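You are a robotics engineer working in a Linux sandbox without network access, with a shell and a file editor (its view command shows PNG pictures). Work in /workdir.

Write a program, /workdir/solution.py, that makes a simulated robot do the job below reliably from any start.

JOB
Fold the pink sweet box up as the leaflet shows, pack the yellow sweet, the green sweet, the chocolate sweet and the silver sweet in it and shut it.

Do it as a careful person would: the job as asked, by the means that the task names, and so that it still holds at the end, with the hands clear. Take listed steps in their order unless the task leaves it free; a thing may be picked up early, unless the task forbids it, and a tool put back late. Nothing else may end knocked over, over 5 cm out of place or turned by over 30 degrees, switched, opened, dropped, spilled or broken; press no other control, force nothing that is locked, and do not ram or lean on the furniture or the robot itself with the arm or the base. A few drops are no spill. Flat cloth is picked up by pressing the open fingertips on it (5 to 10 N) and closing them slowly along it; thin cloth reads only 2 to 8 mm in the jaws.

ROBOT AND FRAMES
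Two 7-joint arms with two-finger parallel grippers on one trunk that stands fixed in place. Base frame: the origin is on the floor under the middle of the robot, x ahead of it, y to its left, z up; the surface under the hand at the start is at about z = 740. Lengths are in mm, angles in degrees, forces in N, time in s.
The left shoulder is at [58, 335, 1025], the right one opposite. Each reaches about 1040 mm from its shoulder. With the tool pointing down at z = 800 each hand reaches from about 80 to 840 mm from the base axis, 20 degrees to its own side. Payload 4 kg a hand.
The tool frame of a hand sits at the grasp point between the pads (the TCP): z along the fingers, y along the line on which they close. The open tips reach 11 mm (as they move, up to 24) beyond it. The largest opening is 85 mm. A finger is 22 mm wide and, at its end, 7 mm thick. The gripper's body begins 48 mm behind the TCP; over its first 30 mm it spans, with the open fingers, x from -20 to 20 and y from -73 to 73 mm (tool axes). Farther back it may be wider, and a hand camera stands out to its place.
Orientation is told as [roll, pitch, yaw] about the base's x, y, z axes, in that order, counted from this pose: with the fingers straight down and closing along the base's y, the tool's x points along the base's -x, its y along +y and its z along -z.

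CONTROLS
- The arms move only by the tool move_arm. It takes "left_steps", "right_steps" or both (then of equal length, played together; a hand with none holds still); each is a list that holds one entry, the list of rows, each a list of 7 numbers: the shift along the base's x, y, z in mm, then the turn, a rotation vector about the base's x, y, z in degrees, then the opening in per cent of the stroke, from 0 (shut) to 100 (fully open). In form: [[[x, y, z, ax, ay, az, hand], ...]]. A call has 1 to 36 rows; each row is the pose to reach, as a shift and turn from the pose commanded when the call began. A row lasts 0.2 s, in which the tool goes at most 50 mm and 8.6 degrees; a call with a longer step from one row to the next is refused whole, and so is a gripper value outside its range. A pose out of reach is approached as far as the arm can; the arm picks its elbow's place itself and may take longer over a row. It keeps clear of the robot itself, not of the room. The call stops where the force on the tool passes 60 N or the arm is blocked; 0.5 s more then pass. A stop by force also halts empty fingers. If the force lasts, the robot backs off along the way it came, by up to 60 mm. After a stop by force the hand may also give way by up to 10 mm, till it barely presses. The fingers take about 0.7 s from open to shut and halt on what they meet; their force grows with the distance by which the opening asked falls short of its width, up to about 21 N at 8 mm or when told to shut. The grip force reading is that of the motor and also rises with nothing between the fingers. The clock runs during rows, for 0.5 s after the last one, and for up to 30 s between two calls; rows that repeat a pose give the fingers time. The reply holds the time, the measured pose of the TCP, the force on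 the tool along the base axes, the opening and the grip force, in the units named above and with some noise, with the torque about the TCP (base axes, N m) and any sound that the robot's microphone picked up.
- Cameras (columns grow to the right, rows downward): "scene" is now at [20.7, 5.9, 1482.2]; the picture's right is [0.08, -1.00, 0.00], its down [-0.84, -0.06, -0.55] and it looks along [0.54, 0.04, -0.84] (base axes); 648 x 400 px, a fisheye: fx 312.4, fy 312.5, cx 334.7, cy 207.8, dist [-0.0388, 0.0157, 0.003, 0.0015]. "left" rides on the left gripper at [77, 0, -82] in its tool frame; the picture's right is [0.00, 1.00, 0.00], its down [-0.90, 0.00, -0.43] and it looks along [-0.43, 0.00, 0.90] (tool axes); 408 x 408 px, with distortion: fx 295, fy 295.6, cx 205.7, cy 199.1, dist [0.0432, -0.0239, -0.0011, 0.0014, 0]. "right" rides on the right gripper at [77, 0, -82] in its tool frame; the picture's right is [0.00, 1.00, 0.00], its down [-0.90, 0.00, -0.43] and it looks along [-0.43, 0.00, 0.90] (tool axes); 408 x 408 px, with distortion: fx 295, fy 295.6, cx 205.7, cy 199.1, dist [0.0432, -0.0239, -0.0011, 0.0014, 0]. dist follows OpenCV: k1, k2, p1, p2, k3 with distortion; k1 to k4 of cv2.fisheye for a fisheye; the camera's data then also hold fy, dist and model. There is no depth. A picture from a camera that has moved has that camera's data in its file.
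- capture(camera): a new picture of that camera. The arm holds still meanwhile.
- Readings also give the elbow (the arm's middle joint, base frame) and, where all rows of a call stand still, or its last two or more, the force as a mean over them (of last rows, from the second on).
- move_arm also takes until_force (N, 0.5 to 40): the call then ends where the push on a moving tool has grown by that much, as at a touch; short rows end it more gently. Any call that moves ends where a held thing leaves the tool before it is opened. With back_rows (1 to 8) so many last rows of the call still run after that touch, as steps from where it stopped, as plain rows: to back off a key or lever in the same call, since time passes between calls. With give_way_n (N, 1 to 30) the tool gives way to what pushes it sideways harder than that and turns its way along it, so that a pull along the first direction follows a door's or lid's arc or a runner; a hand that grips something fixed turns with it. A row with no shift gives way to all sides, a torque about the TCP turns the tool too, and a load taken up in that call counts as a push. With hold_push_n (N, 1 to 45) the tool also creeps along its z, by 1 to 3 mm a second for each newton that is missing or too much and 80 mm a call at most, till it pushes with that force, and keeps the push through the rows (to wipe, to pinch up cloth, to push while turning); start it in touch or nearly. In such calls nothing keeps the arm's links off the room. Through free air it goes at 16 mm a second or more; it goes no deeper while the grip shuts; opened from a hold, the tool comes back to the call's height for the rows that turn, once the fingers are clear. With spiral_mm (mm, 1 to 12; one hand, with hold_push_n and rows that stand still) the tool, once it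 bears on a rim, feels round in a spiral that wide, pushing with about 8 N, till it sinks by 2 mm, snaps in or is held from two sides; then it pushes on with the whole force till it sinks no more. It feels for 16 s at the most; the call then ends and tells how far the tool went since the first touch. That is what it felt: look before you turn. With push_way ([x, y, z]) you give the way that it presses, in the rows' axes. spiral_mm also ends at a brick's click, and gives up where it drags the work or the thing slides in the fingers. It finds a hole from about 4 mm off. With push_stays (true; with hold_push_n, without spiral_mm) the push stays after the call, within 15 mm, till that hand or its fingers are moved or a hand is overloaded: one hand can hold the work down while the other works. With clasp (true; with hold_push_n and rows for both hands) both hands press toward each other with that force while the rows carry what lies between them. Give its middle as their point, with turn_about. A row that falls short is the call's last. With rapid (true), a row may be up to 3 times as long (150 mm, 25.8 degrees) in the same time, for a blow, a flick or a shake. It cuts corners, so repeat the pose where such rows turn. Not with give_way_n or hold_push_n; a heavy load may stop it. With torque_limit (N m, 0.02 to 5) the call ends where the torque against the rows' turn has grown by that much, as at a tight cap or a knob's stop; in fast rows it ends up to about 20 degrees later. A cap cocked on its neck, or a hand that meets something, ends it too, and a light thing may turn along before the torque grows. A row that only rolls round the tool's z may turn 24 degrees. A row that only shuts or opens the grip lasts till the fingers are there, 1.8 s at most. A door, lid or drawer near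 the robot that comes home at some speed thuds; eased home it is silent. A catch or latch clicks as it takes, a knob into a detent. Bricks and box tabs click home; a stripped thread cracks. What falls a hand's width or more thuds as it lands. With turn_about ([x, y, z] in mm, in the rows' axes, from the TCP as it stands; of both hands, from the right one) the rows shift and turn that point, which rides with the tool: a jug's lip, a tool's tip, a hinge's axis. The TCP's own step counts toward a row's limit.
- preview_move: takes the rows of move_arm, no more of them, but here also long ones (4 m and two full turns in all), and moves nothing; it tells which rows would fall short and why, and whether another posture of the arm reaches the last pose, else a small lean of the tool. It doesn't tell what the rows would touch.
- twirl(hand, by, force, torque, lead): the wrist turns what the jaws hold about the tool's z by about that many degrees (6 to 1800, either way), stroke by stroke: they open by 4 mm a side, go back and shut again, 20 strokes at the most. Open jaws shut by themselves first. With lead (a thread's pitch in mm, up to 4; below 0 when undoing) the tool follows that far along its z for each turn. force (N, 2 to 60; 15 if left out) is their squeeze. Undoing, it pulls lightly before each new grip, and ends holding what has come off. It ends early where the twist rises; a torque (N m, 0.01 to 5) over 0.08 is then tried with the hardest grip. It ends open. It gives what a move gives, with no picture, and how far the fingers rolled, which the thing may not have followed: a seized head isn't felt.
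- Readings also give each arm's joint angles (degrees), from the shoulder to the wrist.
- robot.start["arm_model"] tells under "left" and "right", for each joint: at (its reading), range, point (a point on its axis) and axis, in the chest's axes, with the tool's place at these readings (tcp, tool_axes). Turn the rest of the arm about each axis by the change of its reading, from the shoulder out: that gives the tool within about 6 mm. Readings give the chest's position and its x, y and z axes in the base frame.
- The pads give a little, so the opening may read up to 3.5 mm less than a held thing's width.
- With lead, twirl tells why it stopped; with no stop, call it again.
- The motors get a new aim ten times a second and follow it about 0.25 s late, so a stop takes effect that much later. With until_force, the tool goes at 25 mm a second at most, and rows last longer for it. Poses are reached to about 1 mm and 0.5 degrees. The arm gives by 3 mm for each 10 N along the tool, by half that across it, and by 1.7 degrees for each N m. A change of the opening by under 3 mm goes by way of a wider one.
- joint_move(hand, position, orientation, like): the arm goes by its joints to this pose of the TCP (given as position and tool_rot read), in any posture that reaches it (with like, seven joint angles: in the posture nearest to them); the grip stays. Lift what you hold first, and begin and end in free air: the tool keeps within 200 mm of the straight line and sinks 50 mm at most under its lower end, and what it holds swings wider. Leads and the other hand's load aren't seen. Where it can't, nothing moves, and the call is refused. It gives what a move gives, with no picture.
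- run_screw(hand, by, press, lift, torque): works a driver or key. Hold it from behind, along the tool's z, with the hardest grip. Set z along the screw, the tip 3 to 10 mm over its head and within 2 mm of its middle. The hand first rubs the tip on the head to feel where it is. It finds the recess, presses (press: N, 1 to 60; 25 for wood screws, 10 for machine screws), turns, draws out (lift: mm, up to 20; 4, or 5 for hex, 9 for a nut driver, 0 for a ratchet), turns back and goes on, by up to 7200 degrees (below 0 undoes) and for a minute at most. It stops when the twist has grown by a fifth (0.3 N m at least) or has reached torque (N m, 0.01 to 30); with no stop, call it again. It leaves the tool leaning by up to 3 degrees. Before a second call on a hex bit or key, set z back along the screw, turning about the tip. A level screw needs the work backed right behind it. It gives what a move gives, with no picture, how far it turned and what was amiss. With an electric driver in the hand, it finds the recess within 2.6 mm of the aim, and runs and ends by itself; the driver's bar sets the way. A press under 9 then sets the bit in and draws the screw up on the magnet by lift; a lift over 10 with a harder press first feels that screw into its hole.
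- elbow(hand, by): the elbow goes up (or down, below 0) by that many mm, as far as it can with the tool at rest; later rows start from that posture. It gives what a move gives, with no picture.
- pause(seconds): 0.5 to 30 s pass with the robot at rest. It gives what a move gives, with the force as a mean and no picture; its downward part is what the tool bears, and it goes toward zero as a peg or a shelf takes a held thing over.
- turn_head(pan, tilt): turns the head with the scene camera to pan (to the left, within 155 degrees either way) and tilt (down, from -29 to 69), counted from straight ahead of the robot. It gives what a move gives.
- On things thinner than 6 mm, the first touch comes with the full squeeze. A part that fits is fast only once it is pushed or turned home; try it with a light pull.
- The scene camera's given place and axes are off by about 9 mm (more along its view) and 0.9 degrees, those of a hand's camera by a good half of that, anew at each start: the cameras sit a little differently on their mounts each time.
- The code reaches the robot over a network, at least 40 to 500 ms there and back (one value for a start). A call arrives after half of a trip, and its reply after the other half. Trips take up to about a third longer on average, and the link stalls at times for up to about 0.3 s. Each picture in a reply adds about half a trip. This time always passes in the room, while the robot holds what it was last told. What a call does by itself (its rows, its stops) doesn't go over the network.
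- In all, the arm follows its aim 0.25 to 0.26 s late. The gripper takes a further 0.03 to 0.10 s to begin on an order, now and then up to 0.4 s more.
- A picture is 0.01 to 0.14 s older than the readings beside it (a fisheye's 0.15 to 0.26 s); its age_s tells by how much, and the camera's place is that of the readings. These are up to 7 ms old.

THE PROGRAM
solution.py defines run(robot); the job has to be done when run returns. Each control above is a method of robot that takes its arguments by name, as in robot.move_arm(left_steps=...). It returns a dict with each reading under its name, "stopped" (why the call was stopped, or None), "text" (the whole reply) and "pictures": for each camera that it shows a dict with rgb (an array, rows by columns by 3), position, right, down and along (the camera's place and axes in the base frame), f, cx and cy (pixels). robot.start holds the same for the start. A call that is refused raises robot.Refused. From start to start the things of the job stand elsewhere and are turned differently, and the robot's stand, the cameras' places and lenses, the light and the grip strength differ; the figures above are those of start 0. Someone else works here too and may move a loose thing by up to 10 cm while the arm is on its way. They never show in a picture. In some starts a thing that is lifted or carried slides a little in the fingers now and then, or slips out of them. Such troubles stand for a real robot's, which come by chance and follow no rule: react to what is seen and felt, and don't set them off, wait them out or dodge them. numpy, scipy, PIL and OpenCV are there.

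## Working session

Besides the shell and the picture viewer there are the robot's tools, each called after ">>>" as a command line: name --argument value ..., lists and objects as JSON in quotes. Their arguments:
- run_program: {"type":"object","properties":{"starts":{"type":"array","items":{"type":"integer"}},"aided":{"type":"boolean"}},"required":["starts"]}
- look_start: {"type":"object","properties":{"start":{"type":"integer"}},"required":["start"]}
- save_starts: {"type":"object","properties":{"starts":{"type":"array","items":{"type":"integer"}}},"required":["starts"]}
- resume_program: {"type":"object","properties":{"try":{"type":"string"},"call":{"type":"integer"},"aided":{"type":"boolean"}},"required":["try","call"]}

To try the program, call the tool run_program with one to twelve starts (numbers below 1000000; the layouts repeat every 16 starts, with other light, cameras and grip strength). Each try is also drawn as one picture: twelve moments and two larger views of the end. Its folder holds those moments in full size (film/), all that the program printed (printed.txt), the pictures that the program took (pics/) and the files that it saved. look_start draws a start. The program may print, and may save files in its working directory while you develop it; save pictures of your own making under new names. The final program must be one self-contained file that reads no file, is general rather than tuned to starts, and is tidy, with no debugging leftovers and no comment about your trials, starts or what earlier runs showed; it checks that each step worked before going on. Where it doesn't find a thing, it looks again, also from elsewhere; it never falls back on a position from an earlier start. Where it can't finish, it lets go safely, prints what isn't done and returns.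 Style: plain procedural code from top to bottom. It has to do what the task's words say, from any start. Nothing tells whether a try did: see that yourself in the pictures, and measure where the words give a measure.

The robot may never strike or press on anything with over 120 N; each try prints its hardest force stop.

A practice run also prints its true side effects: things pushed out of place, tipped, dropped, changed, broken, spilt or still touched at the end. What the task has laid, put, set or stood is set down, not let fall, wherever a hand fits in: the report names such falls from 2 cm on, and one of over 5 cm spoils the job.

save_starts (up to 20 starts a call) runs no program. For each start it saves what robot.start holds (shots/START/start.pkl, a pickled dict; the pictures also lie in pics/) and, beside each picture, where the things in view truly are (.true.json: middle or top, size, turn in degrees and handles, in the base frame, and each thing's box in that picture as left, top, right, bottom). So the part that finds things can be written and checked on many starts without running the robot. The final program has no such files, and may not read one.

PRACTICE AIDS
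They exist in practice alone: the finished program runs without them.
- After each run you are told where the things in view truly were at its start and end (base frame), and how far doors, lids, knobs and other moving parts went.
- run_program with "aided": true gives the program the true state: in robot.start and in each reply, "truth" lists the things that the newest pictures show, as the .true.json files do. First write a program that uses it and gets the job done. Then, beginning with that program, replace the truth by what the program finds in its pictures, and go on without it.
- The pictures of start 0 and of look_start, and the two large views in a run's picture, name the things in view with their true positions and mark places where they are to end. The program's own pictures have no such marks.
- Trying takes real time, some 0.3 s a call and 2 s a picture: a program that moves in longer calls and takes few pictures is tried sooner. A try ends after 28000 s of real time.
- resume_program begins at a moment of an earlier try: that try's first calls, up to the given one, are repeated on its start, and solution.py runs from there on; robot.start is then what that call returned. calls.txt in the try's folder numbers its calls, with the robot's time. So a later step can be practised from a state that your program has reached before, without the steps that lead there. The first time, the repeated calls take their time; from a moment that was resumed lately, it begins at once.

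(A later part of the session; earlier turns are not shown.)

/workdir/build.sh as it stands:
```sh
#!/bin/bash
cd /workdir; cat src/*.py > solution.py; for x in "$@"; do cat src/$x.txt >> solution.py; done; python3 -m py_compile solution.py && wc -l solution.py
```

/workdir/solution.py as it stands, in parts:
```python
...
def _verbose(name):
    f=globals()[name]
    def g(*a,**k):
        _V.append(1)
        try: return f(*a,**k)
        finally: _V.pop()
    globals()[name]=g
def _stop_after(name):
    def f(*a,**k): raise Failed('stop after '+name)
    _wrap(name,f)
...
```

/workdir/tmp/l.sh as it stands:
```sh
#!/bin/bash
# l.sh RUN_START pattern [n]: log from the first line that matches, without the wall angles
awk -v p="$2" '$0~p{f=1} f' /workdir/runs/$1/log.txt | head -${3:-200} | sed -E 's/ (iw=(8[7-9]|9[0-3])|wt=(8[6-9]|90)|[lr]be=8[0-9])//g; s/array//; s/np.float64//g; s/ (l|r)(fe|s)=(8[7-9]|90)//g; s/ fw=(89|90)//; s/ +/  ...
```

>>> run_program --starts '[8,9,10,11,12,13,14,15]' --aided true

```text
start 8: the program ran to its end; ended at 598 s after 342 calls; force stops 0; side effects: none; picture: runs/070_start8/film.png
truly, at the start (base frame, mm): pink sweet box middle [397.0, 12.0, 741.0], turned -163.0 degrees; yellow sweet middle [576.0, 314.0, 753.0], turned 146.0 degrees; pink sweet box inside top [398.0, 10.0, 743.0], turned -163.0 degrees; green sweet middle [514.0, 355.0, 753.0], turned 146.0 degrees; chocolate sweet middle [535.0, 253.0, 753.0], turned 146.0 degrees; silver sweet middle [473.0, 294.0, 752.0], turned 146.0 degrees; pink sweet box front wall middle [367.0, 109.0, 741.0], turned to -0.0 degrees (shut 90.0, open 0.0); pink sweet box right side middle [285.0, -23.0, 741.0], turned to 0.0 degrees (shut 90.0,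 open 0.0); pink sweet box back wall middle [427.0, -86.0, 741.0], turned to -0.0 degrees (shut 90.0, open 0.0); pink sweet box wall top middle [358.0, 137.0, 741.0], turned to -0.0 degrees (shut 90.0, open 0.0); pink sweet box right front ear middle [255.0, 75.0, 741.0], turned to -0.0 degrees (shut 90.0, open 0.0); pink sweet box left side middle [509.0, 46.0, 741.0], turned to 0.0 degrees (shut 90.0, open 0.0); pink sweet box inner wall middle [350.0, 164.0, 741.0], turned to -0.0 degrees (shut 90.0, open 0.0); pink sweet box right back ear middle [315.0, -120.0, 741.0], turned to 0.0 degrees (shut 90.0, open 0.0); pink sweet box left front ear middle [479.0, 144.0, 741.0], turned to -0.0 degrees (shut 90.0, open 0.0); pink sweet box left back ear middle [539.0, -51.0, 741.0], turned to 0.0 degrees (shut 90.0, open 0.0)
truly, at the end (base frame, mm): pink sweet box middle [400.0, -165.0, 741.0], turned -180.0 degrees; pink sweet box wall top middle [400.0, -91.0, 793.0], turned to 81.3 degrees (shut 90.0, open 0.0); pink sweet box front wall middle [400.0, -88.0, 767.0], turned to 89.5 degrees (shut 90.0, open 0.0); pink sweet box inner wall middle [400.0, -95.0, 768.0], turned to 97.8 degrees (shut 90.0, open 0.0); pink sweet box lid flap middle [400.0, -99.0, 766.0], turned to 85.4 degrees (shut 90.0, open 0.0); pink sweet box lid middle [400.0, -172.0, 790.0], turned to 94.4 degrees (shut 90.0, open 0.0); pink sweet box left lid wing middle [486.0, -169.0, 770.0], turned to 92.8 degrees (shut 90.0, open 0.0); pink sweet box right lid wing middle [313.0, -170.0, 770.0], turned to 89.9 degrees (shut 90.0, open 0.0); pink sweet box left side middle [492.0, -164.0, 767.0], turned to 89.6 degrees (shut 90.0, open 0.0); pink sweet box right side middle [308.0, -165.0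, 767.0], turned to 89.6 degrees (shut 90.0, open 0.0); pink sweet box back wall middle [400.0, -242.0, 767.0], turned to 87.7 degrees (shut 90.0, open 0.0); sweet box leaflet middle [723.0, -78.0, 873.0], turned -94.0 degrees; yellow baby t-shirt middle [362.0, -778.0, 771.0]; folded yellow baby t-shirt middle [570.0, -755.0, 770.0], turned -89.0 degrees; folded yellow baby t-shirt middle [578.0, -752.0, 750.0], turned -91.0 degrees; sweets tray middle [525.0, 304.0, 746.0], turned 146.0 degrees
truly, parts that move: pink sweet box front wall turns from 90 (shut) to 0 (open) degrees: -0 at the start, -0 to 90.5 on the way, 89.5 at the end; pink sweet box right side turns from 90 (shut) to 0 (open) degrees: 0 at the start, 0 to 161.1 on the way, 89.6 at the end; pink sweet box back wall turns from 90 (shut) to 0 (open) degrees: -0 at the start, -0.2 to 90.5 on the way, 87.7 at the end; pink sweet box wall top turns from 90 (shut) to 0 (open) degrees: -0 at the start, -0 to 133.7 on the way, 81.3 at the end; pink sweet box right front ear turns from 90 (shut) to 0 (open) degrees: -0 at the start, -78.3 to 146.2 on the way, 89.6 at the end; pink sweet box left side turns from 90 (shut) to 0 (open) degrees: 0 at the start, 0 to 161.5 on the way, 89.6 at the end; pink sweet box inner wall turns from 90 (shut) to 0 (open) degrees: -0 at the start, -0 to 120.9 on the way, 97.8 at the end; pink sweet box right back ear turns from 90 (shut) to 0 (open) degrees: 0 at the start, -78.2 to 154.9 on the way, 89.7 at the end
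The box is folded, packed and shut.

start 9: the program ran to its end; ended at 308 s after 138 calls; force stops 0; side effects: none; picture: runs/070_start9/film.png
truly, at the start (base frame, mm): pink sweet box middle [350.0, -192.0, 741.0], turned -174.0 degrees; yellow sweet middle [457.0, 71.0, 753.0], turned 27.0 degrees; pink sweet box inside top [350.0, -194.0, 743.0], turned -174.0 degrees; green sweet middle [523.0, 105.0, 753.0], turned 27.0 degrees; chocolate sweet middle [423.0, 137.0, 753.0], turned 27.0 degrees; silver sweet middle [489.0, 171.0, 752.0], turned 27.0 degrees; pink sweet box left back ear middle [477.0, -282.0, 741.0], turned to 0.0 degrees (shut 90.0, open 0.0); pink sweet box left side middle [466.0, -180.0, 741.0], turned to 0.0 degrees (shut 90.0, open 0.0); sweet box leaflet middle [740.0, -198.0, 873.0], turned -83.0 degrees; pink sweet box left lid wing middle [477.0, -383.0, 741.0], turned to 0.0 degrees (shut 90.0, open 0.0); sweets tray middle [473.0, 121.0, 746.0], turned 27.0 degrees; pink sweet box back wall middle [361.0, -294.0, 741.0], turned to -0.0 degrees (shut 90.0, open 0.0); pink sweet box lid middle [371.0, -391.0, 741.0], turned to 0.0 degrees (shut 90.0, open 0.0); pink sweet box left front ear middle [456.0, -78.0, 741.0], turned to -0.0 degrees (shut 90.0, open 0.0); pink sweet box lid flap middle [380.0, -483.0, 741.0], turned to 0.0 degrees (shut 90.0, open 0.0); pink sweet box front wall middle [339.0, -91.0, 741.0], turned to -0.0 degrees (shut 90.0, open 0.0)
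truly, at the end (base frame, mm): pink sweet box middle [363.0, -214.0, 741.0], turned -180.0 degrees; yellow sweet middle [457.0, 71.0, 753.0], turned 27.0 degrees; pink sweet box inside top [363.0, -216.0, 743.0], turned -180.0 degrees; green sweet middle [523.0, 105.0, 753.0], turned 27.0 degrees; chocolate sweet middle [423.0, 137.0, 753.0], turned 27.0 degrees; silver sweet middle [489.0, 171.0, 752.0], turned 27.0 degrees; pink sweet box back wall middle [363.0, -316.0, 742.0], turned to 0.0 degrees (shut 90.0, open 0.0); pink sweet box left back ear middle [474.0, -309.0, 766.0], turned to -39.0 degrees (shut 90.0, open 0.0); pink sweet box right back ear middle [252.0, -310.0, 766.0], turned to -38.8 degrees (shut 90.0, open 0.0); pink sweet box lid middle [363.0, -413.0, 742.0], turned to -0.0 degrees (shut 90.0, open 0.0); pink sweet box left side middle [456.0, -214.0, 767.0], turned to 86.7 degrees (shut 90.0, open 0.0); pink sweet box right side middle [270.0, -214.0, 767.0], turned to 86.7 degrees (shut 90.0, open 0.0); pink sweet box left lid wing middle [469.0, -416.0, 742.0], turned to 0.0 degrees (shut 90.0, open 0.0); pink sweet box right lid wing middle [257.0, -417.0, 742.0], turned to 0.0 degrees (shut 90.0, open 0.0); pink sweet box inner wall middle [363.0, -131.0, 793.0], turned to 69.2 degrees (shut 90.0, open 0.0); pink sweet box left front ear middle [427.0, -138.0, 769.0], turned to 84.6 degrees (shut 90.0, open 0.0)
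truly, parts that move: pink sweet box left back ear turns from 90 (shut) to 0 (open) degrees: 0 at the start, -78.9 to 0 on the way, -39 at the end; pink sweet box left side turns from 90 (shut) to 0 (open) degrees: 0 at the start, 0 to 161.5 on the way, 86.7 at the end; pink sweet box left lid wing turns from 90 (shut) to 0 (open) degrees: 0 at the start, 0 to 0 on the way, 0 at the end; pink sweet box back wall turns from 90 (shut) to 0 (open) degrees: -0 at the start, -0 to 1.6 on the way, 0 at the end; pink sweet box lid turns from 90 (shut) to 0 (open) degrees: 0 at the start, -0.2 to 0 on the way, -0 at the end; pink sweet box left front ear turns from 90 (shut) to 0 (open) degrees: -0 at the start, -78.8 to 148.8 on the way, 84.6 at the end; pink sweet box lid flap turns from 90 (shut) to 0 (open) degrees: 0 at the start, 0 to 0 on the way, 0 at the end; pink sweet box front wall turns from 90 (shut) to 0 (open) degrees: -0 at the start, -0 to 90.6 on the way, 51.2 at the end
Stopped, as the front wall did not lock. Not done: folding it up, packing the sweets, shutting the lid.

start 10: the program ran to its end; ended at 686 s after 368 calls; force stops 0; side effects: none; picture: runs/070_start10/film.png
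truly, at the start (base frame, mm): pink sweet box middle [476.0, -85.0, 741.0], turned 169.0 degrees; yellow sweet middle [444.0, 365.0, 753.0], turned -71.0 degrees; pink sweet box inside top [476.0, -86.0, 743.0], turned 169.0 degrees; green sweet middle [468.0, 295.0, 753.0], turned -71.0 degrees; chocolate sweet middle [514.0, 389.0, 753.0], turned -71.0 degrees; silver sweet middle [538.0, 319.0, 752.0], turned -71.0 degrees; sweets tray middle [491.0, 342.0, 746.0], turned -71.0 degrees; pink sweet box right front ear middle [381.0, 39.0, 741.0], turned to -0.0 degrees (shut 90.0, open 0.0); pink sweet box right side middle [361.0, -62.0, 741.0], turned to 0.0 degrees (shut 90.0, open 0.0); pink sweet box front wall middle [496.0, 16.0, 741.0], turned to -0.0 degrees (shut 90.0, open 0.0); pink sweet box wall top middle [502.0, 44.0, 741.0], turned to -0.0 degrees (shut 90.0, open 0.0); pink sweet box inner wall middle [507.0, 72.0, 741.0], turned to -0.0 degrees (shut 90.0, open 0.0); pink sweet box right back ear middle [341.0, -162.0, 741.0], turned to 0.0 degrees (shut 90.0, open 0.0); pink sweet box back wall middle [456.0, -185.0, 741.0], turned to -0.0 degrees (shut 90.0, open 0.0); pink sweet box left front ear middle [611.0, -7.0, 741.0], turned to -0.0 degrees (shut 90.0, open 0.0); pink sweet box left side middle [591.0, -108.0, 741.0], turned to 0.0 degrees (shut 90.0, open 0.0)
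truly, at the end (base frame, mm): pink sweet box middle [456.0, -128.0, 741.0], turned 178.0 degrees; pink sweet box wall top middle [459.0, -54.0, 793.0], turned to 90.3 degrees (shut 90.0, open 0.0); pink sweet box front wall middle [459.0, -51.0, 767.0], turned to 89.4 degrees (shut 90.0, open 0.0); pink sweet box inner wall middle [458.0, -58.0, 767.0], turned to 89.2 degrees (shut 90.0, open 0.0); pink sweet box lid flap middle [458.0, -63.0, 768.0], turned to 85.7 degrees (shut 90.0, open 0.0); pink sweet box lid middle [456.0, -135.0, 791.0], turned to 93.7 degrees (shut 90.0, open 0.0); pink sweet box right lid wing middle [369.0, -129.0, 771.0], turned to 89.4 degrees (shut 90.0, open 0.0); pink sweet box left lid wing middle [542.0, -135.0, 771.0], turned to 93.5 degrees (shut 90.0, open 0.0); pink sweet box right side middle [364.0, -125.0, 767.0], turned to 89.5 degrees (shut 90.0, open 0.0); pink sweet box left side middle [548.0, -131.0, 767.0], turned to 89.5 degrees (shut 90.0, open 0.0); pink sweet box back wall middle [453.0, -205.0, 767.0], turned to 87.6 degrees (shut 90.0, open 0.0); sweets tray middle [491.0, 342.0, 746.0], turned -71.0 degrees; yellow baby t-shirt middle [412.0, -828.0, 771.0]; sweet box leaflet middle [856.0, -135.0, 873.0], turned -91.0 degrees; folded yellow baby t-shirt middle [620.0, -805.0, 770.0], turned -89.0 degrees
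truly, parts that move: pink sweet box right front ear turns from 90 (shut) to 0 (open) degrees: -0 at the start, -78.8 to 147.1 on the way, 89.6 at the end; pink sweet box right side turns from 90 (shut) to 0 (open) degrees: 0 at the start, 0 to 161.4 on the way, 89.5 at the end; pink sweet box front wall turns from 90 (shut) to 0 (open) degrees: -0 at the start, -0 to 90.5 on the way, 89.4 at the end; pink sweet box wall top turns from 90 (shut) to 0 (open) degrees: -0 at the start, -0 to 130.5 on the way, 90.3 at the end; pink sweet box inner wall turns from 90 (shut) to 0 (open) degrees: -0 at the start, -0 to 108.8 on the way, 89.2 at the end; pink sweet box right back ear turns from 90 (shut) to 0 (open) degrees: 0 at the start, -78.8 to 154.6 on the way, 89.4 at the end; pink sweet box back wall turns from 90 (shut) to 0 (open) degrees: -0 at the start, -0.2 to 90.5 on the way, 87.6 at the end; pink sweet box left front ear turns from 90 (shut) to 0 (open) degrees: -0 at the start, -78.8 to 147.2 on the way, 89.6 at the end
The box is folded, packed and shut.

start 11: the program ran to its end; ended at 734 s after 337 calls; force stops 0; side effects: none; picture: runs/070_start11/film.png
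truly, at the start (base frame, mm): pink sweet box middle [444.0, -150.0, 741.0], turned 167.0 degrees; yellow sweet middle [307.0, 188.0, 753.0], turned 15.0 degrees; pink sweet box inside top [443.0, -151.0, 743.0], turned 167.0 degrees; green sweet middle [379.0, 207.0, 753.0], turned 15.0 degrees; chocolate sweet middle [288.0, 259.0, 753.0], turned 15.0 degrees; silver sweet middle [359.0, 279.0, 752.0], turned 15.0 degrees; pink sweet box front wall middle [467.0, -50.0, 741.0], turned to -0.0 degrees (shut 90.0, open 0.0); pink sweet box wall top middle [473.0, -22.0, 741.0], turned to -0.0 degrees (shut 90.0, open 0.0); pink sweet box right side middle [330.0, -124.0, 741.0], turned to 0.0 degrees (shut 90.0, open 0.0); pink sweet box left side middle [558.0, -176.0, 741.0], turned to 0.0 degrees (shut 90.0, open 0.0); pink sweet box back wall middle [421.0, -249.0, 741.0], turned to -0.0 degrees (shut 90.0, open 0.0); pink sweet box inner wall middle [479.0, 6.0, 741.0], turned to -0.0 degrees (shut 90.0, open 0.0); pink sweet box right front ear middle [353.0, -24.0, 741.0], turned to -0.0 degrees (shut 90.0, open 0.0); pink sweet box left front ear middle [581.0, -76.0, 741.0], turned to -0.0 degrees (shut 90.0, open 0.0); pink sweet box right back ear middle [307.0, -223.0, 741.0], turned to 0.0 degrees (shut 90.0, open 0.0); pink sweet box left back ear middle [535.0, -275.0, 741.0], turned to 0.0 degrees (shut 90.0, open 0.0)
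truly, at the end (base frame, mm): pink sweet box wall top middle [368.0, -96.0, 793.0], turned to 90.0 degrees (shut 90.0, open 0.0); pink sweet box front wall middle [368.0, -93.0, 767.0], turned to 89.4 degrees (shut 90.0, open 0.0); pink sweet box inner wall middle [368.0, -100.0, 767.0], turned to 89.5 degrees (shut 90.0, open 0.0); pink sweet box lid flap middle [368.0, -104.0, 765.0], turned to 84.7 degrees (shut 90.0, open 0.0); pink sweet box lid middle [368.0, -177.0, 789.0], turned to 94.8 degrees (shut 90.0, open 0.0); pink sweet box right side middle [276.0, -170.0, 767.0], turned to 89.7 degrees (shut 90.0, open 0.0); pink sweet box left lid wing middle [454.0, -174.0, 770.0], turned to 93.0 degrees (shut 90.0, open 0.0); pink sweet box left side middle [460.0, -169.0, 767.0], turned to 89.7 degrees (shut 90.0, open 0.0); pink sweet box back wall middle [369.0, -247.0, 767.0], turned to 87.7 degrees (shut 90.0, open 0.0); sweets tray middle [333.0, 233.0, 746.0], turned 15.0 degrees; sweet box leaflet middle [714.0, -257.0, 873.0], turned -103.0 degrees
truly, parts that move: pink sweet box front wall turns from 90 (shut) to 0 (open) degrees: -0 at the start, -0 to 90.5 on the way, 89.4 at the end; pink sweet box wall top turns from 90 (shut) to 0 (open) degrees: -0 at the start, -0 to 133.9 on the way, 90 at the end; pink sweet box right side turns from 90 (shut) to 0 (open) degrees: 0 at the start, 0 to 161.4 on the way, 89.7 at the end; pink sweet box left side turns from 90 (shut) to 0 (open) degrees: 0 at the start, 0 to 161.5 on the way, 89.7 at the end; pink sweet box back wall turns from 90 (shut) to 0 (open) degrees: -0 at the start, -0.2 to 90.5 on the way, 87.7 at the end; pink sweet box inner wall turns from 90 (shut) to 0 (open) degrees: -0 at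 the start, -0 to 108.9 on the way, 89.5 at the end; pink sweet box right front ear turns from 90 (shut) to 0 (open) degrees: -0 at the start, -78.9 to 150.2 on the way, 89.6 at the end; pink sweet box left front ear turns from 90 (shut) to 0 (open) degrees: -0 at the start, -78.8 to 145.4 on the way, 89.6 at the end
The box is folded, packed and shut.

start 12: the program ran to its end; ended at 827 s after 385 calls; force stops 0; side effects: none; picture: runs/070_start12/film.png
truly, at the start (base frame, mm): pink sweet box middle [471.0, -122.0, 741.0], turned -177.0 degrees; yellow sweet middle [637.0, 182.0, 753.0], turned 153.0 degrees; pink sweet box inside top [471.0, -124.0, 743.0], turned -177.0 degrees; green sweet middle [570.0, 215.0, 753.0], turned 153.0 degrees; chocolate sweet middle [603.0, 116.0, 753.0], turned 153.0 degrees; silver sweet middle [537.0, 149.0, 752.0], turned 153.0 degrees; pink sweet box back wall middle [476.0, -224.0, 741.0], turned to -0.0 degrees (shut 90.0, open 0.0); sweets tray middle [587.0, 165.0, 746.0], turned 153.0 degrees; pink sweet box left back ear middle [592.0, -218.0, 741.0], turned to 0.0 degrees (shut 90.0, open 0.0); pink sweet box lid middle [480.0, -321.0, 741.0], turned to 0.0 degrees (shut 90.0, open 0.0); pink sweet box left side middle [588.0, -117.0, 741.0], turned to 0.0 degrees (shut 90.0, open 0.0); pink sweet box left lid wing middle [587.0, -319.0, 741.0], turned to 0.0 degrees (shut 90.0, open 0.0); pink sweet box right back ear middle [359.0, -229.0, 741.0], turned to 0.0 degrees (shut 90.0, open 0.0); pink sweet box right side middle [354.0, -127.0, 741.0], turned to 0.0 degrees (shut 90.0, open 0.0); pink sweet box right lid wing middle [374.0, -329.0, 741.0], turned to 0.0 degrees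 (shut 90.0, open 0.0); pink sweet box inner wall middle [463.0, 37.0, 741.0], turned to -0.0 degrees (shut 90.0, open 0.0)
truly, at the end (base frame, mm): pink sweet box middle [448.0, -137.0, 741.0], turned -179.0 degrees; pink sweet box wall top middle [446.0, -64.0, 793.0], turned to 88.7 degrees (shut 90.0, open 0.0); pink sweet box front wall middle [446.0, -61.0, 767.0], turned to 89.4 degrees (shut 90.0, open 0.0); pink sweet box inner wall middle [446.0, -68.0, 768.0], turned to 90.7 degrees (shut 90.0, open 0.0); pink sweet box lid flap middle [446.0, -72.0, 765.0], turned to 84.8 degrees (shut 90.0, open 0.0); pink sweet box lid middle [448.0, -144.0, 789.0], turned to 94.7 degrees (shut 90.0, open 0.0); pink sweet box right lid wing middle [361.0, -144.0, 770.0], turned to 89.5 degrees (shut 90.0, open 0.0); pink sweet box left lid wing middle [534.0, -140.0, 770.0], turned to 93.8 degrees (shut 90.0, open 0.0); pink sweet box right side middle [356.0, -140.0, 767.0], turned to 89.7 degrees (shut 90.0, open 0.0); pink sweet box left side middle [540.0, -135.0, 767.0], turned to 89.7 degrees (shut 90.0, open 0.0); pink sweet box back wall middle [450.0, -215.0, 767.0], turned to 87.7 degrees (shut 90.0, open 0.0); sweets tray middle [587.0, 165.0, 746.0], turned 153.0 degrees; sweet box leaflet middle [825.0, -215.0, 873.0], turned -76.0 degrees
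truly, parts that move: pink sweet box back wall turns from 90 (shut) to 0 (open) degrees: -0 at the start, -0.2 to 90.5 on the way, 87.7 at the end; pink sweet box left back ear turns from 90 (shut) to 0 (open) degrees: 0 at the start, -78.8 to 150.3 on the way, 89.5 at the end; pink sweet box lid turns from 90 (shut) to 0 (open) degrees: 0 at the start, -2 to 94.7 on the way, 94.7 at the end; pink sweet box left side turns from 90 (shut) to 0 (open) degrees: 0 at the start, 0 to 161.4 on the way, 89.7 at the end; pink sweet box left lid wing turns from 90 (shut) to 0 (open) degrees: 0 at the start, 0 to 172 on the way, 93.8 at the end; pink sweet box right back ear turns from 90 (shut) to 0 (open) degrees: 0 at the start, -78.9 to 158.9 on the way, 89.6 at the end; pink sweet box right side turns from 90 (shut) to 0 (open) degrees: 0 at the start, 0 to 161.3 on the way, 89.7 at the end; pink sweet box right lid wing turns from 90 (shut) to 0 (open) degrees: 0 at the start, 0 to 167.3 on the way, 89.5 at the end
The box is folded, packed and shut.

start 13: the program ran to its end; ended at 648 s after 338 calls; force stops 0; side effects: none; picture: runs/070_start13/film.png
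truly, at the start (base frame, mm): pink sweet box middle [472.0, -126.0, 741.0], turned -178.0 degrees; yellow sweet middle [540.0, 282.0, 753.0], turned -133.0 degrees; pink sweet box inside top [472.0, -127.0, 743.0], turned -178.0 degrees; green sweet middle [490.0, 228.0, 753.0], turned -133.0 degrees; chocolate sweet middle [594.0, 232.0, 753.0], turned -133.0 degrees; silver sweet middle [544.0, 178.0, 752.0], turned -133.0 degrees; pink sweet box left side middle [589.0, -121.0, 741.0], turned to 0.0 degrees (shut 90.0, open 0.0); pink sweet box left front ear middle [585.0, -19.0, 741.0], turned to -0.0 degrees (shut 90.0, open 0.0); pink sweet box front wall middle [468.0, -24.0, 741.0], turned to -0.0 degrees (shut 90.0, open 0.0); sweets tray middle [542.0, 230.0, 746.0], turned -133.0 degrees; pink sweet box left back ear middle [593.0, -223.0, 741.0], turned to 0.0 degrees (shut 90.0, open 0.0); pink sweet box back wall middle [476.0, -228.0, 741.0], turned to -0.0 degrees (shut 90.0, open 0.0); pink sweet box wall top middle [467.0, 5.0, 741.0], turned to -0.0 degrees (shut 90.0, open 0.0); pink sweet box inner wall middle [466.0, 34.0, 741.0], turned to -0.0 degrees (shut 90.0, open 0.0); sweet box leaflet middle [797.0, -125.0, 873.0], turned -102.0 degrees; pink sweet box right side middle [355.0, -130.0, 741.0], turned to 0.0 degrees (shut 90.0, open 0.0)
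truly, at the end (base frame, mm): pink sweet box wall top middle [449.0, -66.0, 793.0], turned to 89.2 degrees (shut 90.0, open 0.0); pink sweet box front wall middle [449.0, -62.0, 767.0], turned to 89.4 degrees (shut 90.0, open 0.0); pink sweet box inner wall middle [449.0, -70.0, 767.0], turned to 90.1 degrees (shut 90.0, open 0.0); pink sweet box lid flap middle [449.0, -74.0, 766.0], turned to 85.2 degrees (shut 90.0, open 0.0); pink sweet box lid middle [449.0, -146.0, 790.0], turned to 94.5 degrees (shut 90.0, open 0.0); pink sweet box right lid wing middle [362.0, -144.0, 770.0], turned to 89.7 degrees (shut 90.0, open 0.0); pink sweet box left lid wing middle [535.0, -144.0, 770.0], turned to 93.5 degrees (shut 90.0, open 0.0); pink sweet box right side middle [357.0, -139.0, 767.0], turned to 89.6 degrees (shut 90.0, open 0.0); pink sweet box left side middle [540.0, -139.0, 767.0], turned to 89.6 degrees (shut 90.0, open 0.0); pink sweet box back wall middle [449.0, -217.0, 767.0], turned to 87.7 degrees (shut 90.0, open 0.0); sweets tray middle [542.0, 230.0, 746.0], turned -133.0 degrees; sweet box leaflet middle [797.0, -125.0, 873.0], turned -102.0 degrees; yellow baby t-shirt middle [412.0, -828.0, 771.0]; folded yellow baby t-shirt middle [620.0, -805.0, 770.0], turned -89.0 degrees; folded yellow baby t-shirt middle [628.0, -802.0, 750.0], turned -91.0 degrees
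truly, parts that move: pink sweet box left side turns from 90 (shut) to 0 (open) degrees: 0 at the start, 0 to 161.5 on the way, 89.6 at the end; pink sweet box left front ear turns from 90 (shut) to 0 (open) degrees: -0 at the start, -78.8 to 99.4 on the way, 89.6 at the end; pink sweet box front wall turns from 90 (shut) to 0 (open) degrees: -0 at the start, -0 to 90.5 on the way, 89.4 at the end; pink sweet box left back ear turns from 90 (shut) to 0 (open) degrees: 0 at the start, -78.8 to 153.1 on the way, 89.5 at the end; pink sweet box back wall turns from 90 (shut) to 0 (open) degrees: -0 at the start, -0.2 to 90.5 on the way, 87.7 at the end; pink sweet box wall top turns from 90 (shut) to 0 (open) degrees: -0 at the start, -0 to 136.6 on the way, 89.2 at the end; pink sweet box inner wall turns from 90 (shut) to 0 (open) degrees: -0 at the start, -0.3 to 108.5 on the way, 90.1 at the end; pink sweet box right side turns from 90 (shut) to 0 (open) degrees: 0 at the start, 0 to 161.5 on the way, 89.6 at the end
The box is folded, packed and shut.

start 14: the program ran to its end; ended at 486 s after 283 calls; force stops 1, the hardest at 60 N; side effects: none; picture: runs/070_start14/film.png
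truly, at the start (base frame, mm): pink sweet box middle [447.0, -134.0, 741.0], turned 142.0 degrees; yellow sweet middle [468.0, 250.0, 753.0], turned 100.0 degrees; pink sweet box inside top [446.0, -136.0, 743.0], turned 142.0 degrees; green sweet middle [455.0, 323.0, 753.0], turned 100.0 degrees; chocolate sweet middle [395.0, 237.0, 753.0], turned 100.0 degrees; silver sweet middle [382.0, 310.0, 752.0], turned 100.0 degrees; pink sweet box left side middle [539.0, -206.0, 741.0], turned to -0.0 degrees (shut 90.0, open 0.0); pink sweet box left front ear middle [602.0, -125.0, 741.0], turned to -0.0 degrees (shut 90.0, open 0.0); pink sweet box front wall middle [509.0, -53.0, 741.0], turned to -0.0 degrees (shut 90.0, open 0.0); pink sweet box wall top middle [527.0, -30.0, 741.0], turned to -0.0 degrees (shut 90.0, open 0.0); pink sweet box inner wall middle [544.0, -8.0, 741.0], turned to -0.0 degrees (shut 90.0, open 0.0); sweets tray middle [425.0, 280.0, 746.0], turned 100.0 degrees; pink sweet box left back ear middle [477.0, -286.0, 741.0], turned to 0.0 degrees (shut 90.0, open 0.0); pink sweet box back wall middle [384.0, -216.0, 741.0], turned to -0.0 degrees (shut 90.0, open 0.0); sweet box leaflet middle [782.0, -148.0, 873.0], turned -77.0 degrees; pink sweet box right side middle [354.0, -63.0, 741.0], turned to 0.0 degrees (shut 90.0, open 0.0)
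truly, at the end (base frame, mm): pink sweet box middle [449.0, -147.0, 741.0], turned 179.0 degrees; yellow sweet middle [484.0, -145.0, 752.0], turned 115.0 degrees; pink sweet box inside top [449.0, -149.0, 743.0], turned 179.0 degrees; green sweet middle [416.0, -145.0, 752.0], turned 89.0 degrees; chocolate sweet middle [418.0, -90.0, 804.0], turned 179.0 degrees; silver sweet middle [382.0, 310.0, 752.0], turned 100.0 degrees; pink sweet box lid flap middle [445.0, -416.0, 819.0], turned to 52.7 degrees (shut 90.0, open 0.0); pink sweet box inner wall middle [450.0, -68.0, 792.0], turned to 74.1 degrees (shut 90.0, open 0.0); pink sweet box wall top middle [450.0, -43.0, 787.0], turned to 46.0 degrees (shut 90.0, open 0.0); pink sweet box right front ear middle [387.0, -72.0, 767.0], turned to 87.3 degrees (shut 90.0, open 0.0); pink sweet box front wall middle [450.0, -56.0, 763.0], turned to 55.9 degrees (shut 90.0, open 0.0); pink sweet box right side middle [357.0, -146.0, 767.0], turned to 89.5 degrees (shut 90.0, open 0.0); pink sweet box right back ear middle [384.0, -224.0, 767.0], turned to 81.1 degrees (shut 90.0, open 0.0); pink sweet box left side middle [540.0, -148.0, 767.0], turned to 89.5 degrees (shut 90.0, open 0.0); pink sweet box left lid wing middle [532.0, -339.0, 798.0], turned to 93.4 degrees (shut 90.0, open 0.0); pink sweet box right lid wing middle [359.0, -337.0, 798.0], turned to 90.4 degrees (shut 90.0, open 0.0)
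truly, parts that move: pink sweet box left side turns from 90 (shut) to 0 (open) degrees: -0 at the start, -0 to 161.5 on the way, 89.5 at the end; pink sweet box left front ear turns from 90 (shut) to 0 (open) degrees: -0 at the start, -78.8 to 148.1 on the way, 81.6 at the end; pink sweet box front wall turns from 90 (shut) to 0 (open) degrees: -0 at the start, -0 to 90.3 on the way, 55.9 at the end; pink sweet box wall top turns from 90 (shut) to 0 (open) degrees: -0 at the start, -0 to 133.1 on the way, 46 at the end; pink sweet box inner wall turns from 90 (shut) to 0 (open) degrees: -0 at the start, -0 to 125.3 on the way, 74.1 at the end; pink sweet box left back ear turns from 90 (shut) to 0 (open) degrees: 0 at the start, -78.8 to 153.5 on the way, 81.1 at the end; pink sweet box back wall turns from 90 (shut) to 0 (open) degrees: -0 at the start, -0.2 to 78.3 on the way, 18.8 at the end; pink sweet box right side turns from 90 (shut) to 0 (open) degrees: 0 at the start, 0 to 161.4 on the way, 89.5 at the end
Stopped, as a move was stopped (stopped in row 3 (left hand): the force on the tool passed its limit at 60 N (the readings are from after the stop); the commanded pose is now the measured one). Not done: packing the sweets, shutting the lid.

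start 15: the program ran to its end; ended at 720 s after 351 calls; force stops 0; side effects: none; picture: runs/070_start15/film.png
truly, at the start (base frame, mm): pink sweet box middle [340.0, -208.0, 741.0], turned -168.0 degrees; yellow sweet middle [443.0, 250.0, 753.0], turned -108.0 degrees; pink sweet box inside top [341.0, -210.0, 743.0], turned -168.0 degrees; green sweet middle [419.0, 180.0, 753.0], turned -108.0 degrees; chocolate sweet middle [513.0, 227.0, 753.0], turned -108.0 degrees; silver sweet middle [490.0, 156.0, 752.0], turned -108.0 degrees; sweet box leaflet middle [692.0, -201.0, 873.0], turned -74.0 degrees; sweets tray middle [466.0, 203.0, 746.0], turned -108.0 degrees; pink sweet box left side middle [455.0, -183.0, 741.0], turned to 0.0 degrees (shut 90.0, open 0.0); pink sweet box left back ear middle [476.0, -283.0, 741.0], turned to 0.0 degrees (shut 90.0, open 0.0); pink sweet box left front ear middle [433.0, -83.0, 741.0], turned to -0.0 degrees (shut 90.0, open 0.0); pink sweet box back wall middle [362.0, -308.0, 741.0], turned to -0.0 degrees (shut 90.0, open 0.0); pink sweet box left lid wing middle [487.0, -383.0, 741.0], turned to 0.0 degrees (shut 90.0, open 0.0); pink sweet box front wall middle [319.0, -108.0, 741.0], turned to -0.0 degrees (shut 90.0, open 0.0); pink sweet box wall top middle [313.0, -80.0, 741.0], turned to -0.0 degrees (shut 90.0, open 0.0); pink sweet box lid middle [382.0, -403.0, 741.0], turned to 0.0 degrees (shut 90.0, open 0.0)
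truly, at the end (base frame, mm): pink sweet box middle [367.0, -196.0, 741.0], turned 178.0 degrees; pink sweet box wall top middle [369.0, -122.0, 793.0], turned to 90.1 degrees (shut 90.0, open 0.0); pink sweet box front wall middle [369.0, -119.0, 767.0], turned to 89.5 degrees (shut 90.0, open 0.0); pink sweet box inner wall middle [368.0, -126.0, 767.0], turned to 89.9 degrees (shut 90.0, open 0.0); pink sweet box lid flap middle [368.0, -130.0, 766.0], turned to 84.2 degrees (shut 90.0, open 0.0); pink sweet box lid middle [366.0, -203.0, 790.0], turned to 94.6 degrees (shut 90.0, open 0.0); pink sweet box right lid wing middle [279.0, -198.0, 770.0], turned to 89.6 degrees (shut 90.0, open 0.0); pink sweet box left lid wing middle [452.0, -202.0, 770.0], turned to 93.9 degrees (shut 90.0, open 0.0); pink sweet box right side middle [275.0, -193.0, 767.0], turned to 89.7 degrees (shut 90.0, open 0.0); pink sweet box left side middle [458.0, -198.0, 767.0], turned to 89.7 degrees (shut 90.0, open 0.0); pink sweet box back wall middle [365.0, -273.0, 767.0], turned to 87.7 degrees (shut 90.0, open 0.0); sweets tray middle [466.0, 203.0, 746.0], turned -108.0 degrees; sweet box leaflet middle [692.0, -201.0, 873.0], turned -74.0 degrees
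truly, parts that move: pink sweet box left side turns from 90 (shut) to 0 (open) degrees: 0 at the start, 0 to 161.6 on the way, 89.7 at the end; pink sweet box left back ear turns from 90 (shut) to 0 (open) degrees: 0 at the start, -78.8 to 152.8 on the way, 89.6 at the end; pink sweet box left front ear turns from 90 (shut) to 0 (open) degrees: -0 at the start, -78.9 to 147.4 on the way, 89.6 at the end; pink sweet box back wall turns from 90 (shut) to 0 (open) degrees: -0 at the start, -0.2 to 90.5 on the way, 87.7 at the end; pink sweet box left lid wing turns from 90 (shut) to 0 (open) degrees: 0 at the start, 0 to 172 on the way, 93.9 at the end; pink sweet box front wall turns from 90 (shut) to 0 (open) degrees: -0 at the start, -0 to 90.5 on the way, 89.5 at the end; pink sweet box wall top turns from 90 (shut) to 0 (open) degrees: -0 at the start, -0 to 133.7 on the way, 90.1 at the end; pink sweet box lid turns from 90 (shut) to 0 (open) degrees: 0 at the start, -0.4 to 94.6 on the way, 94.6 at the end
The box is folded, packed and shut.
```

```bash
cd /workdir
tmp/s.sh 070 8 9 10 11 12 13 14 15; tmp/l.sh 070_start14 "inspect top" 40 170
```

```text
--- 8
 36 survey [396.3 12.1 17.3] err [-0.7 0.1 0.3] home [ 400. -170. 0.] 
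 205 inspect front 50 [0.28, 0.243, 0.114, 0.122] err [-2.3 1.6 1.1] fw=44 iw=61 lbe=-38 ls=85 rbe=-38 rfe=81 rs=84 wt=34
 532 lid (18, 12, (0.04847266735473591)) fw=90 iw=98 lfe=90 llw=94 l=-2 lf=52 rfe=90 rlw=90 rs=89 wt=81 [0.3 1.9 0.5]
 592 lid (88, 94, (0.052943144673512986)) bw=88 fw=90 iw=98 llw=93 ls=90 l=94 lf=85 rlw=90 rs=90 wt=81 [0.3 1.8 0.6]
 592 END bw=88 fw=90 iw=98 llw=93 ls=90 l=94 lf=85 rlw=90 rs=90 wt=81 [0.3 1.8 0.6]
elbow 350.6
--- 9
 48 survey [ 349.6 -191.9 6. ] err [-0.4 0.1 0. ] home [ 365. -210. 0.] 
 250 inspect front 50 [0.189, 0.167, 0.073, 0.152] err [-4.4 1.3 0.5] fw=50 iw=69 lbe=-39 lfe=85 ls=87 rbe=-39 rfe=85 rs=87 wt=48
 275 inspect front 50 [0.177, 0.155, 0.075, 0.148] err [-4.2 0.9 0.7] fw=51 iw=69 lbe=-39 lfe=85 ls=87 rbe=-39 rfe=85 rs=87 wt=48
 301 inspect front 50 [0.17, 0.149, 0.071, 0.148] err [-4. 1. 0.7] fw=51 iw=69 lbe=-39 lfe=85 ls=87 rbe=-39 rfe=85 rs=87 wt=48
 301 FAILED Traceback (most recent call last):
 307 END iw=69 lbe=-39 lfe=85 ls=87 rbe=-39 rs=87 [-3. 5. 0.7]
elbow 219.1
--- 10
 40 survey [476.5 -83.6 -11.5] err [ 0.5 1.4 -0.5] home [ 455. -140. 0.] 
 496 picked green True (99.0, 34, 15) w 33.8 f 21.7 l tip [-18.4 194.8 69. ] F [ 0.4 -0.5 -0.8] (([441., 58., 812.]), -81.0, 0)
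 612 lid (18, 12, (0.05897934911882366)) fw=89 iw=91 lfe=90 llw=94 lf=53 rfe=90 rlw=89 rs=89 wt=88 [-0.2 3.1 0.3]
 678 lid (88, 94, (0.059381161838313365)) bw=88 fw=89 iw=89 llw=94 ls=90 l=94 lf=86 rlw=89 rs=90 wt=90 [1.2 1.5 0. ]
 678 END bw=88 fw=89 iw=89 llw=94 ls=90 l=94 lf=86 rlw=89 rs=90 wt=90 [1.2 1.5 0. ]
elbow 336.7
--- 11
 43 survey [ 443.7 -148.9 -12.8] err [-0.3 1.1 0.2] home [ 365. -170. 0.] 
 650 lid (18, 12, (0.05817657198531065)) fw=89 iw=91 lfe=90 llw=94 ls=89 lf=53 rfe=90 rlw=90 wt=88 [0.5 1.8 0.5]
 724 lid (88, 94, (0.05954432318590848)) bw=88 fw=89 iw=90 llw=93 ls=90 l=95 lf=85 rs=90 wt=90 [1. 2. 1.5]
 724 END bw=88 fw=89 iw=90 llw=93 ls=90 l=95 lf=85 rs=90 wt=90 [1. 2. 1.5]
elbow 328.6
--- 12
 50 survey [ 470.5 -121.4 2.5] err [-0.5 0.6 -0.5] home [ 450. -145. 0.] 
 394 inspect near wing 0 [0.276, 0.054, 0.029, 0.019] err [-0.5 3.2 -0.2] lbe=80 llw=95 ls=89 rbe=84 rs=89 wt=88
 419 inspect near wing 0 [0.255, 0.049, 0.026, 0.016] err [-1.4 3.3 -0.6] lbe=80 llw=95 ls=89 rbe=84 rs=89 wt=88
 444 inspect near wing 0 [0.297, 0.054, 0.017, 0.016] err [-1.3 1.7 -0.1] lbe=80 llw=95 ls=89 rbe=84 rlw=8 rs=89 wt=88
 613 picked green False (-27.0, 34, 15) w 26.9 f 0.0 l tip [132.4 354. 70.5] F [ 0.2 -0. 0.8] (([568., 213., 753.]), 151.0, 0)
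 640 picked green True (63.0, 46, 15) w 46.5 f 17.9 l tip [133.1 356.7 68.6] F [ 0. 0.4 -1.1] (([569., 214., 817.]), 152.0, 0)
 746 lid (18, 12, (0.06422406200457989)) fw=89 iw=92 lfe=90 llw=94 l=-2 lf=54 rfe=90 rlw=90 rs=89 wt=87 [0.1 1. 0.3]
 820 lid (88, 94, (0.055844511360525595)) bw=88 fw=89 iw=91 llw=94 ls=90 l=95 lf=85 rlw=90 rs=90 wt=89 [0.7 1.4 0.7]
 820 END bw=88 fw=89 iw=91 llw=94 ls=90 l=95 lf=85 rlw=90 rs=90 wt=89 [0.7 1.4 0.7]
elbow 335.5
--- 13
 40 survey [ 472.2 -125.3 2.3] err [0.2 0.7 0.3] home [ 450. -145. 0.] 
 572 lid (18, 12, (0.04990748083531589)) fw=89 iw=91 lfe=90 llw=94 ls=89 lf=53 rfe=90 rlw=90 wt=88 [0.1 2.1 0.1]
 639 lid (88, 90, (0.053006953819506354)) bw=88 fw=89 iw=90 llw=94 ls=90 l=94 lf=85 rlw=90 rs=90 wt=89 [0.6 0.7 0. ]
 639 END bw=88 fw=89 iw=90 llw=94 ls=90 l=94 lf=85 rlw=90 rs=90 wt=89 [0.6 0.7 0. ]
elbow 330.4
--- 14
 36 survey [ 447.8 -133.7 -37.6] err [0.8 0.3 0.4] home [ 450. -145. 0.] 
 395 locate 220 ('left',) moved 18.2 err [ 2.7 33.9 0.5] mis [0.13, 0.03]
 453 picked chocolate False (99.0, 40, 15) w 54.7 f 0.0 l tip [-57.3 351.9 30.2] F [-0. 1. 0.4] (([457., 268., 753.]), 106.0, 0)
 474 picked chocolate True (15.0, 40, 15) w 40.1 f 25.5 l tip [ 1.4 384.2 70. ] F [ 0.2 -1. -0.5] (([456., 271., 811.]), 105.0, 2)
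 477 ! call 278 move_arm ['stopped in row 3 (left hand): the force on the tool passed its limit at 60 N (the readings are from after the stop); the commanded pose is now 
 480 FAILED , AIM['left'][2]) for z in (72, 22)]) and set_down():
 486 END fw=56 iw=74 llw=93 ls=90 lf=53 rbe=81 rfe=87 rlw=90 rs=90 wt=46 [ 0.2 31.5 0.4]
elbow 331.8
--- 15
 49 survey [ 339.3 -207.6 12.2] err [-0.7 0.4 0.2] home [ 365. -195. 0.] 
 553 picked chocolate False (72.0, 40, 15) w 55.0 f 0.1 l tip [144.5 424.6 29.9] F [-0.6 -0. -0.7] (([445., 232., 753.]), -114.0, 0)
 575 picked chocolate True (66.0, 40, 15) w 39.9 f 26.5 l tip [ 80.6 429.9 70.5] F [ 0.7 0.1 -0.4] (([448., 232., 817.]), -114.0, 0)
 638 lid (30, -4, (0.0435673191671268)) fw=89 iw=92 lfe=90 llw=95 lf=55 rfe=90 rlw=90 rs=89 wt=88 [-0. 1.6 -0.5]
 711 lid (88, 90, (0.06775762702902766)) bw=88 fw=90 iw=90 llw=94 ls=90 l=95 lf=84 rlw=90 rs=90 wt=90 [0. 3.9 2.5]
 711 END bw=88 fw=90 iw=90 llw=94 ls=90 l=95 lf=84 rlw=90 rs=90 wt=90 [0. 3.9 2.5]
elbow 290.5
 173 inspect top 79 [0.043, 0.243, 0.434, 0.485] err [-0.1 1.9 0. ] iw=3 lbe=-38 lfe=77 ls=83 rbe=-38 rfe=76 rs=83 wt=70
 181 edge (0, 76.5) off -2.5 l tip [0.3 137.8 0.1] F [2. 9.9 1.9]
 186 inspect front 22 [0.038, 0.271] err [-0.1 0.9 -0. ] fw=24 iw=4 lbe=-38 ls=82 rbe=-38 rfe=76 rs=82 wt=71
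 202 ! call 105 move_arm ['stopped in row 1 (left hand): the held thing left the tool; the commanded pose is now the measured one']
 210 inspect front 90 [0.066, 0.094, 0.196, 0.349] err [-3.5 2.1 0.8] iw=109 rbe=-38 wt=70
 218 == fold_front call 118 j7 {'left': 156.1, 'right': 61.3, 'el': 331.8} iw=109 rbe=-38 wt=70
 220 locate 121 ('left',) moved 3.3 err [-0.7 2.1 0.6] mis [0.03, 0.01]
 227 press True l tip [-0.3 -0.2 6.1] F [-0.7 0.9 36. ]
 227 locate 127 ('left', 'right') moved 2.9 err [-0.2 0.7 0.4] mis [0.02, 0.04, 0.01]
 238 inspect near back ear 81 [0.006, 0.035] err [-0.6 2.8 0.1] iw=108 lbe=-38 wt=70
 249 inspect far back ear 81 [0.004, 0.031] err [-0.1 2.8 0.5] iw=108 wt=70
 255 == fold_back_ears call 141 j7 {'left': 134.2, 'right': 113.0, 'el': 220.4} fw=51 iw=66 wt=50
 259 locate 144 ('left',) moved 1.7 err [-0.4 0.3 0.5] mis [0.1, 0.02]
 265 press True l tip [-0.1 -150.5 7.1] F [-1. 3.2 34.1]
 265 locate 150 ('left', 'right') moved 0.8 err [0.2 0. 0.5] mis [0.11, 0.0, 0.02]
 276 edge (87.5, -225) off 0.1 r tip [139.4 -225.9 0.1] F [12.1 -0.6 0.9]
 291 inspect far wing 93 [0.046, 0.06, 0.164, 0.208] err [0. 1.6 -0.1] iw=66 llw=94
 299 edge (-87.5, -225) off -0.1 r tip [-139.2 -226.5 1.4] F [-11.9 -3.3 1.8]
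 313 inspect near wing 93 [0.04, 0.205, 0.235, 0.231] err [-0. 3.3 -0.1] iw=66 llw=94 rlw=93
 323 edge (0, -271.4) off 1.9 r tip [0.5 -327.3 0. ] F [-0.6 -14.2 1.6]
 334 inspect flap 51 [0.156, 0.168, 0.258, 0.302] err [0.1 12.2 -0.1] iw=66 llw=94 lf=53 rlw=93
 341 == crease_lid call 182 j7 {'left': 139.9, 'right': 76.2, 'el': 131.1} iw=66 llw=94 lf=53 rlw=93
 342 locate 185 ('left',) moved 1.7 err [0.5 13.2 0.1] mis [0.08, 0.01]
 348 press True l tip [45.7 -14. 6.9] F [0.9 0.2 24.9]
 348 locate 191 ('left', 'right') moved 0.8 err [-0.1 13.3 0.2] mis [0.08, 0.0, 0.15]
 370 inspect back 24 [0.469, 0.406, 0.329, 0.259, 0.189, 0.121, 0.094, 0.195] err [-0. 16.9 0.9] bw=28 fw=50 iw=63 llw=93 ls=83 lf=53 rfe=82 rs=83
 370 == raise_back_wall call 203 j7 {'left': 123.2, 'right': 142.9, 'el': 237.6} bw=28 fw=50 iw=63 llw=93 ls=83 lf=53 rfe=82 rs=83
 376 match 206 left yellow 400 0.79 yaw 0 err [1.2 -2.3]
 379 match 209 left yellow 130 0.86 yaw 0 err [0.2 -0.3]
 387 match 214 left yellow 60 0.82 yaw 0 err [0.2 0.7]
 392 picked yellow True (75.0, 42, 15) w 41.8 f 33.8 l tip [19.7 378.7 69.5] F [0.3 -0.3 -0.6] (([469., 248., 817.]), 100.0, 0)
 395 locate 220 ('left',) moved 18.2 err [2.7 33.9 0.5] mis [0.13, 0.03]
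 405 match 227 left yellow 130 0.82 yaw 0 err [-0.3 1.9]
 405 packed yellow [32.6 -31.6 12. ] (115.0, 0)
 409 match 230 left green 400 0.76 yaw 96 err [1.9 -1.5]
 413 match 233 left green 130 0.81 yaw 99 err [0.9 0.5]
 420 match 238 left green 60 0.77 yaw 99 err [-1.1 1.5]
 425 picked green True (99.0, 34, 15) w 34.1 f 33.5 l tip [0.1 437.2 70.3] F [0.4 -0.5 0.1] (([456., 322., 817.]), 100.0, 0)
 429 locate 244 ('left',) moved 3.4 err [-0.2 33.6 0.3] mis [0.12, 0.02]
 438 match 251 left green 130 0.82 yaw 90 err [1.8 0.6]
```

```bash
cd /workdir; for d in runs/064_start* runs/069_start* runs/070_start*; do echo "$d: $(grep -E 'click|inspect front (90|70|50|25)|== fold_front' $d/log.txt | sed -E 's/\[[^]]*\] err//; s/move_arm//; s/(l|r)(be|fe|s)=-?[0-9]+//g; s/j7 \{.*\}//; s/ +/ /g' | tr '\n' '|')"; done
cat > src/x4.txt <<'E'
_verbose('roll_front_wall'); _verbose('pinch_front_wall'); _stop_after('fold_front')
E
./build.sh debug x4
```

```text
runs/064_start0:  217 inspect front 50 [-0.4 0.8 0.2] fw=44 iw=38 wt=69| 236 ! call 116 ['heard: click, click']| 241 inspect front 90 [-1.1 0. 0.5] fw=90 iw=98 wt=81| 250 == fold_front call 125 fw=89 iw=91 wt=88|
runs/064_start1:  231 ! call 109 ['heard: click, click']| 236 inspect front 90 [-1.1 -0. 0.7] fw=90 iw=96 wt=83| 246 == fold_front call 118 fw=89 iw=90 wt=89|
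runs/064_start2:  243 ! call 111 ['heard: click, click']| 248 inspect front 90 [-3.4 2. 0.3] fw=90 iw=98 wt=82| 259 == fold_front call 120 fw=89 iw=91 wt=88|
runs/064_start3:  222 inspect front 50 [-0.9 0.4 0.8] fw=44 iw=53 wt=46| 242 ! call 117 ['heard: click, click']| 247 inspect front 90 [-1.5 0.5 0.9] fw=90 iw=98 wt=81| 255 == fold_front call 126 fw=90 iw=95 wt=84|
runs/069_start0:  216 inspect front 50 [-0.8 0.1 -0.1] fw=44 iw=37 wt=69| 240 ! call 118 ['heard: click, click']| 245 inspect front 90 [-0.5 0.1 0.5] fw=90 iw=98 wt=81| 255 == fold_front call 127 fw=90 iw=94 wt=85|
runs/069_start4:  220 ! call 111 ['heard: click, click']| 224 inspect front 90 [-4.3 1. 0.7] fw=90 iw=97 wt=82| 234 == fold_front call 120 fw=89 iw=91 wt=89|
runs/069_start5:  224 ! call 108 ['heard: click, click']| 229 inspect front 90 [-2.9 0.7 0.5] fw=90 iw=96 wt=83| 240 == fold_front call 117 fw=89 iw=91 wt=88|
runs/069_start6:  211 ! call 111 ['heard: click, click']| 215 inspect front 90 [-0.6 -0.1 0.3] fw=90 iw=98 wt=82| 224 == fold_front call 120 fw=89 iw=91 wt=88|
runs/070_start10:  228 ! call 112 ['heard: click, click']| 233 inspect front 90 [-2.5 2.1 0.4] fw=90 iw=98 wt=81| 244 == fold_front call 121 fw=89 iw=91 wt=88|
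runs/070_start11:  253 ! call 108 ['heard: click, click']| 258 inspect front 90 [-2.2 1.4 0.8] fw=90 iw=97 wt=82| 271 == fold_front call 117 fw=89 iw=91 wt=88|
runs/070_start12:  266 ! call 116 ['heard: click, click']| 271 inspect front 90 [-3.1 1. 0.3] fw=90 iw=97 wt=82| 283 == fold_front call 125 fw=89 iw=92 wt=87|
runs/070_start13:  228 ! call 109 ['heard: click, click']| 233 inspect front 90 [-1.9 0.6 0.6] fw=90 iw=96 wt=83| 244 == fold_front call 118 fw=89 iw=90 wt=89|
runs/070_start14:  210 inspect front 90 [-3.5 2.1 0.8] fw=90 iw=109 wt=70| 218 == fold_front call 118 fw=90 iw=109 wt=70|
runs/070_start15:  250 ! call 111 ['heard: click, click']| 255 inspect front 90 [-4.1 0.8 0.4] fw=90 iw=98 wt=82| 268 == fold_front call 120 fw=89 iw=92 wt=87|
runs/070_start8:  205 inspect front 50 [-2.3 1.6 1.1] fw=44 iw=61 wt=34| 229 inspect front 90 [-2.8 2.2 0.3] fw=90 iw=103 wt=76| 232 ! call 120 ['heard: click, click']| 239 == fold_front call 124 fw=90 iw=98 wt=81|
runs/070_start9:  250 inspect front 50 [-4.4 1.3 0.5] fw=50 iw=69 wt=48| 275 inspect front 50 [-4.2 0.9 0.7] fw=51 iw=69 wt=48| 301 inspect front 50 [-4. 1. 0.7] fw=51 iw=69 wt=48|
1200 solution.py
```

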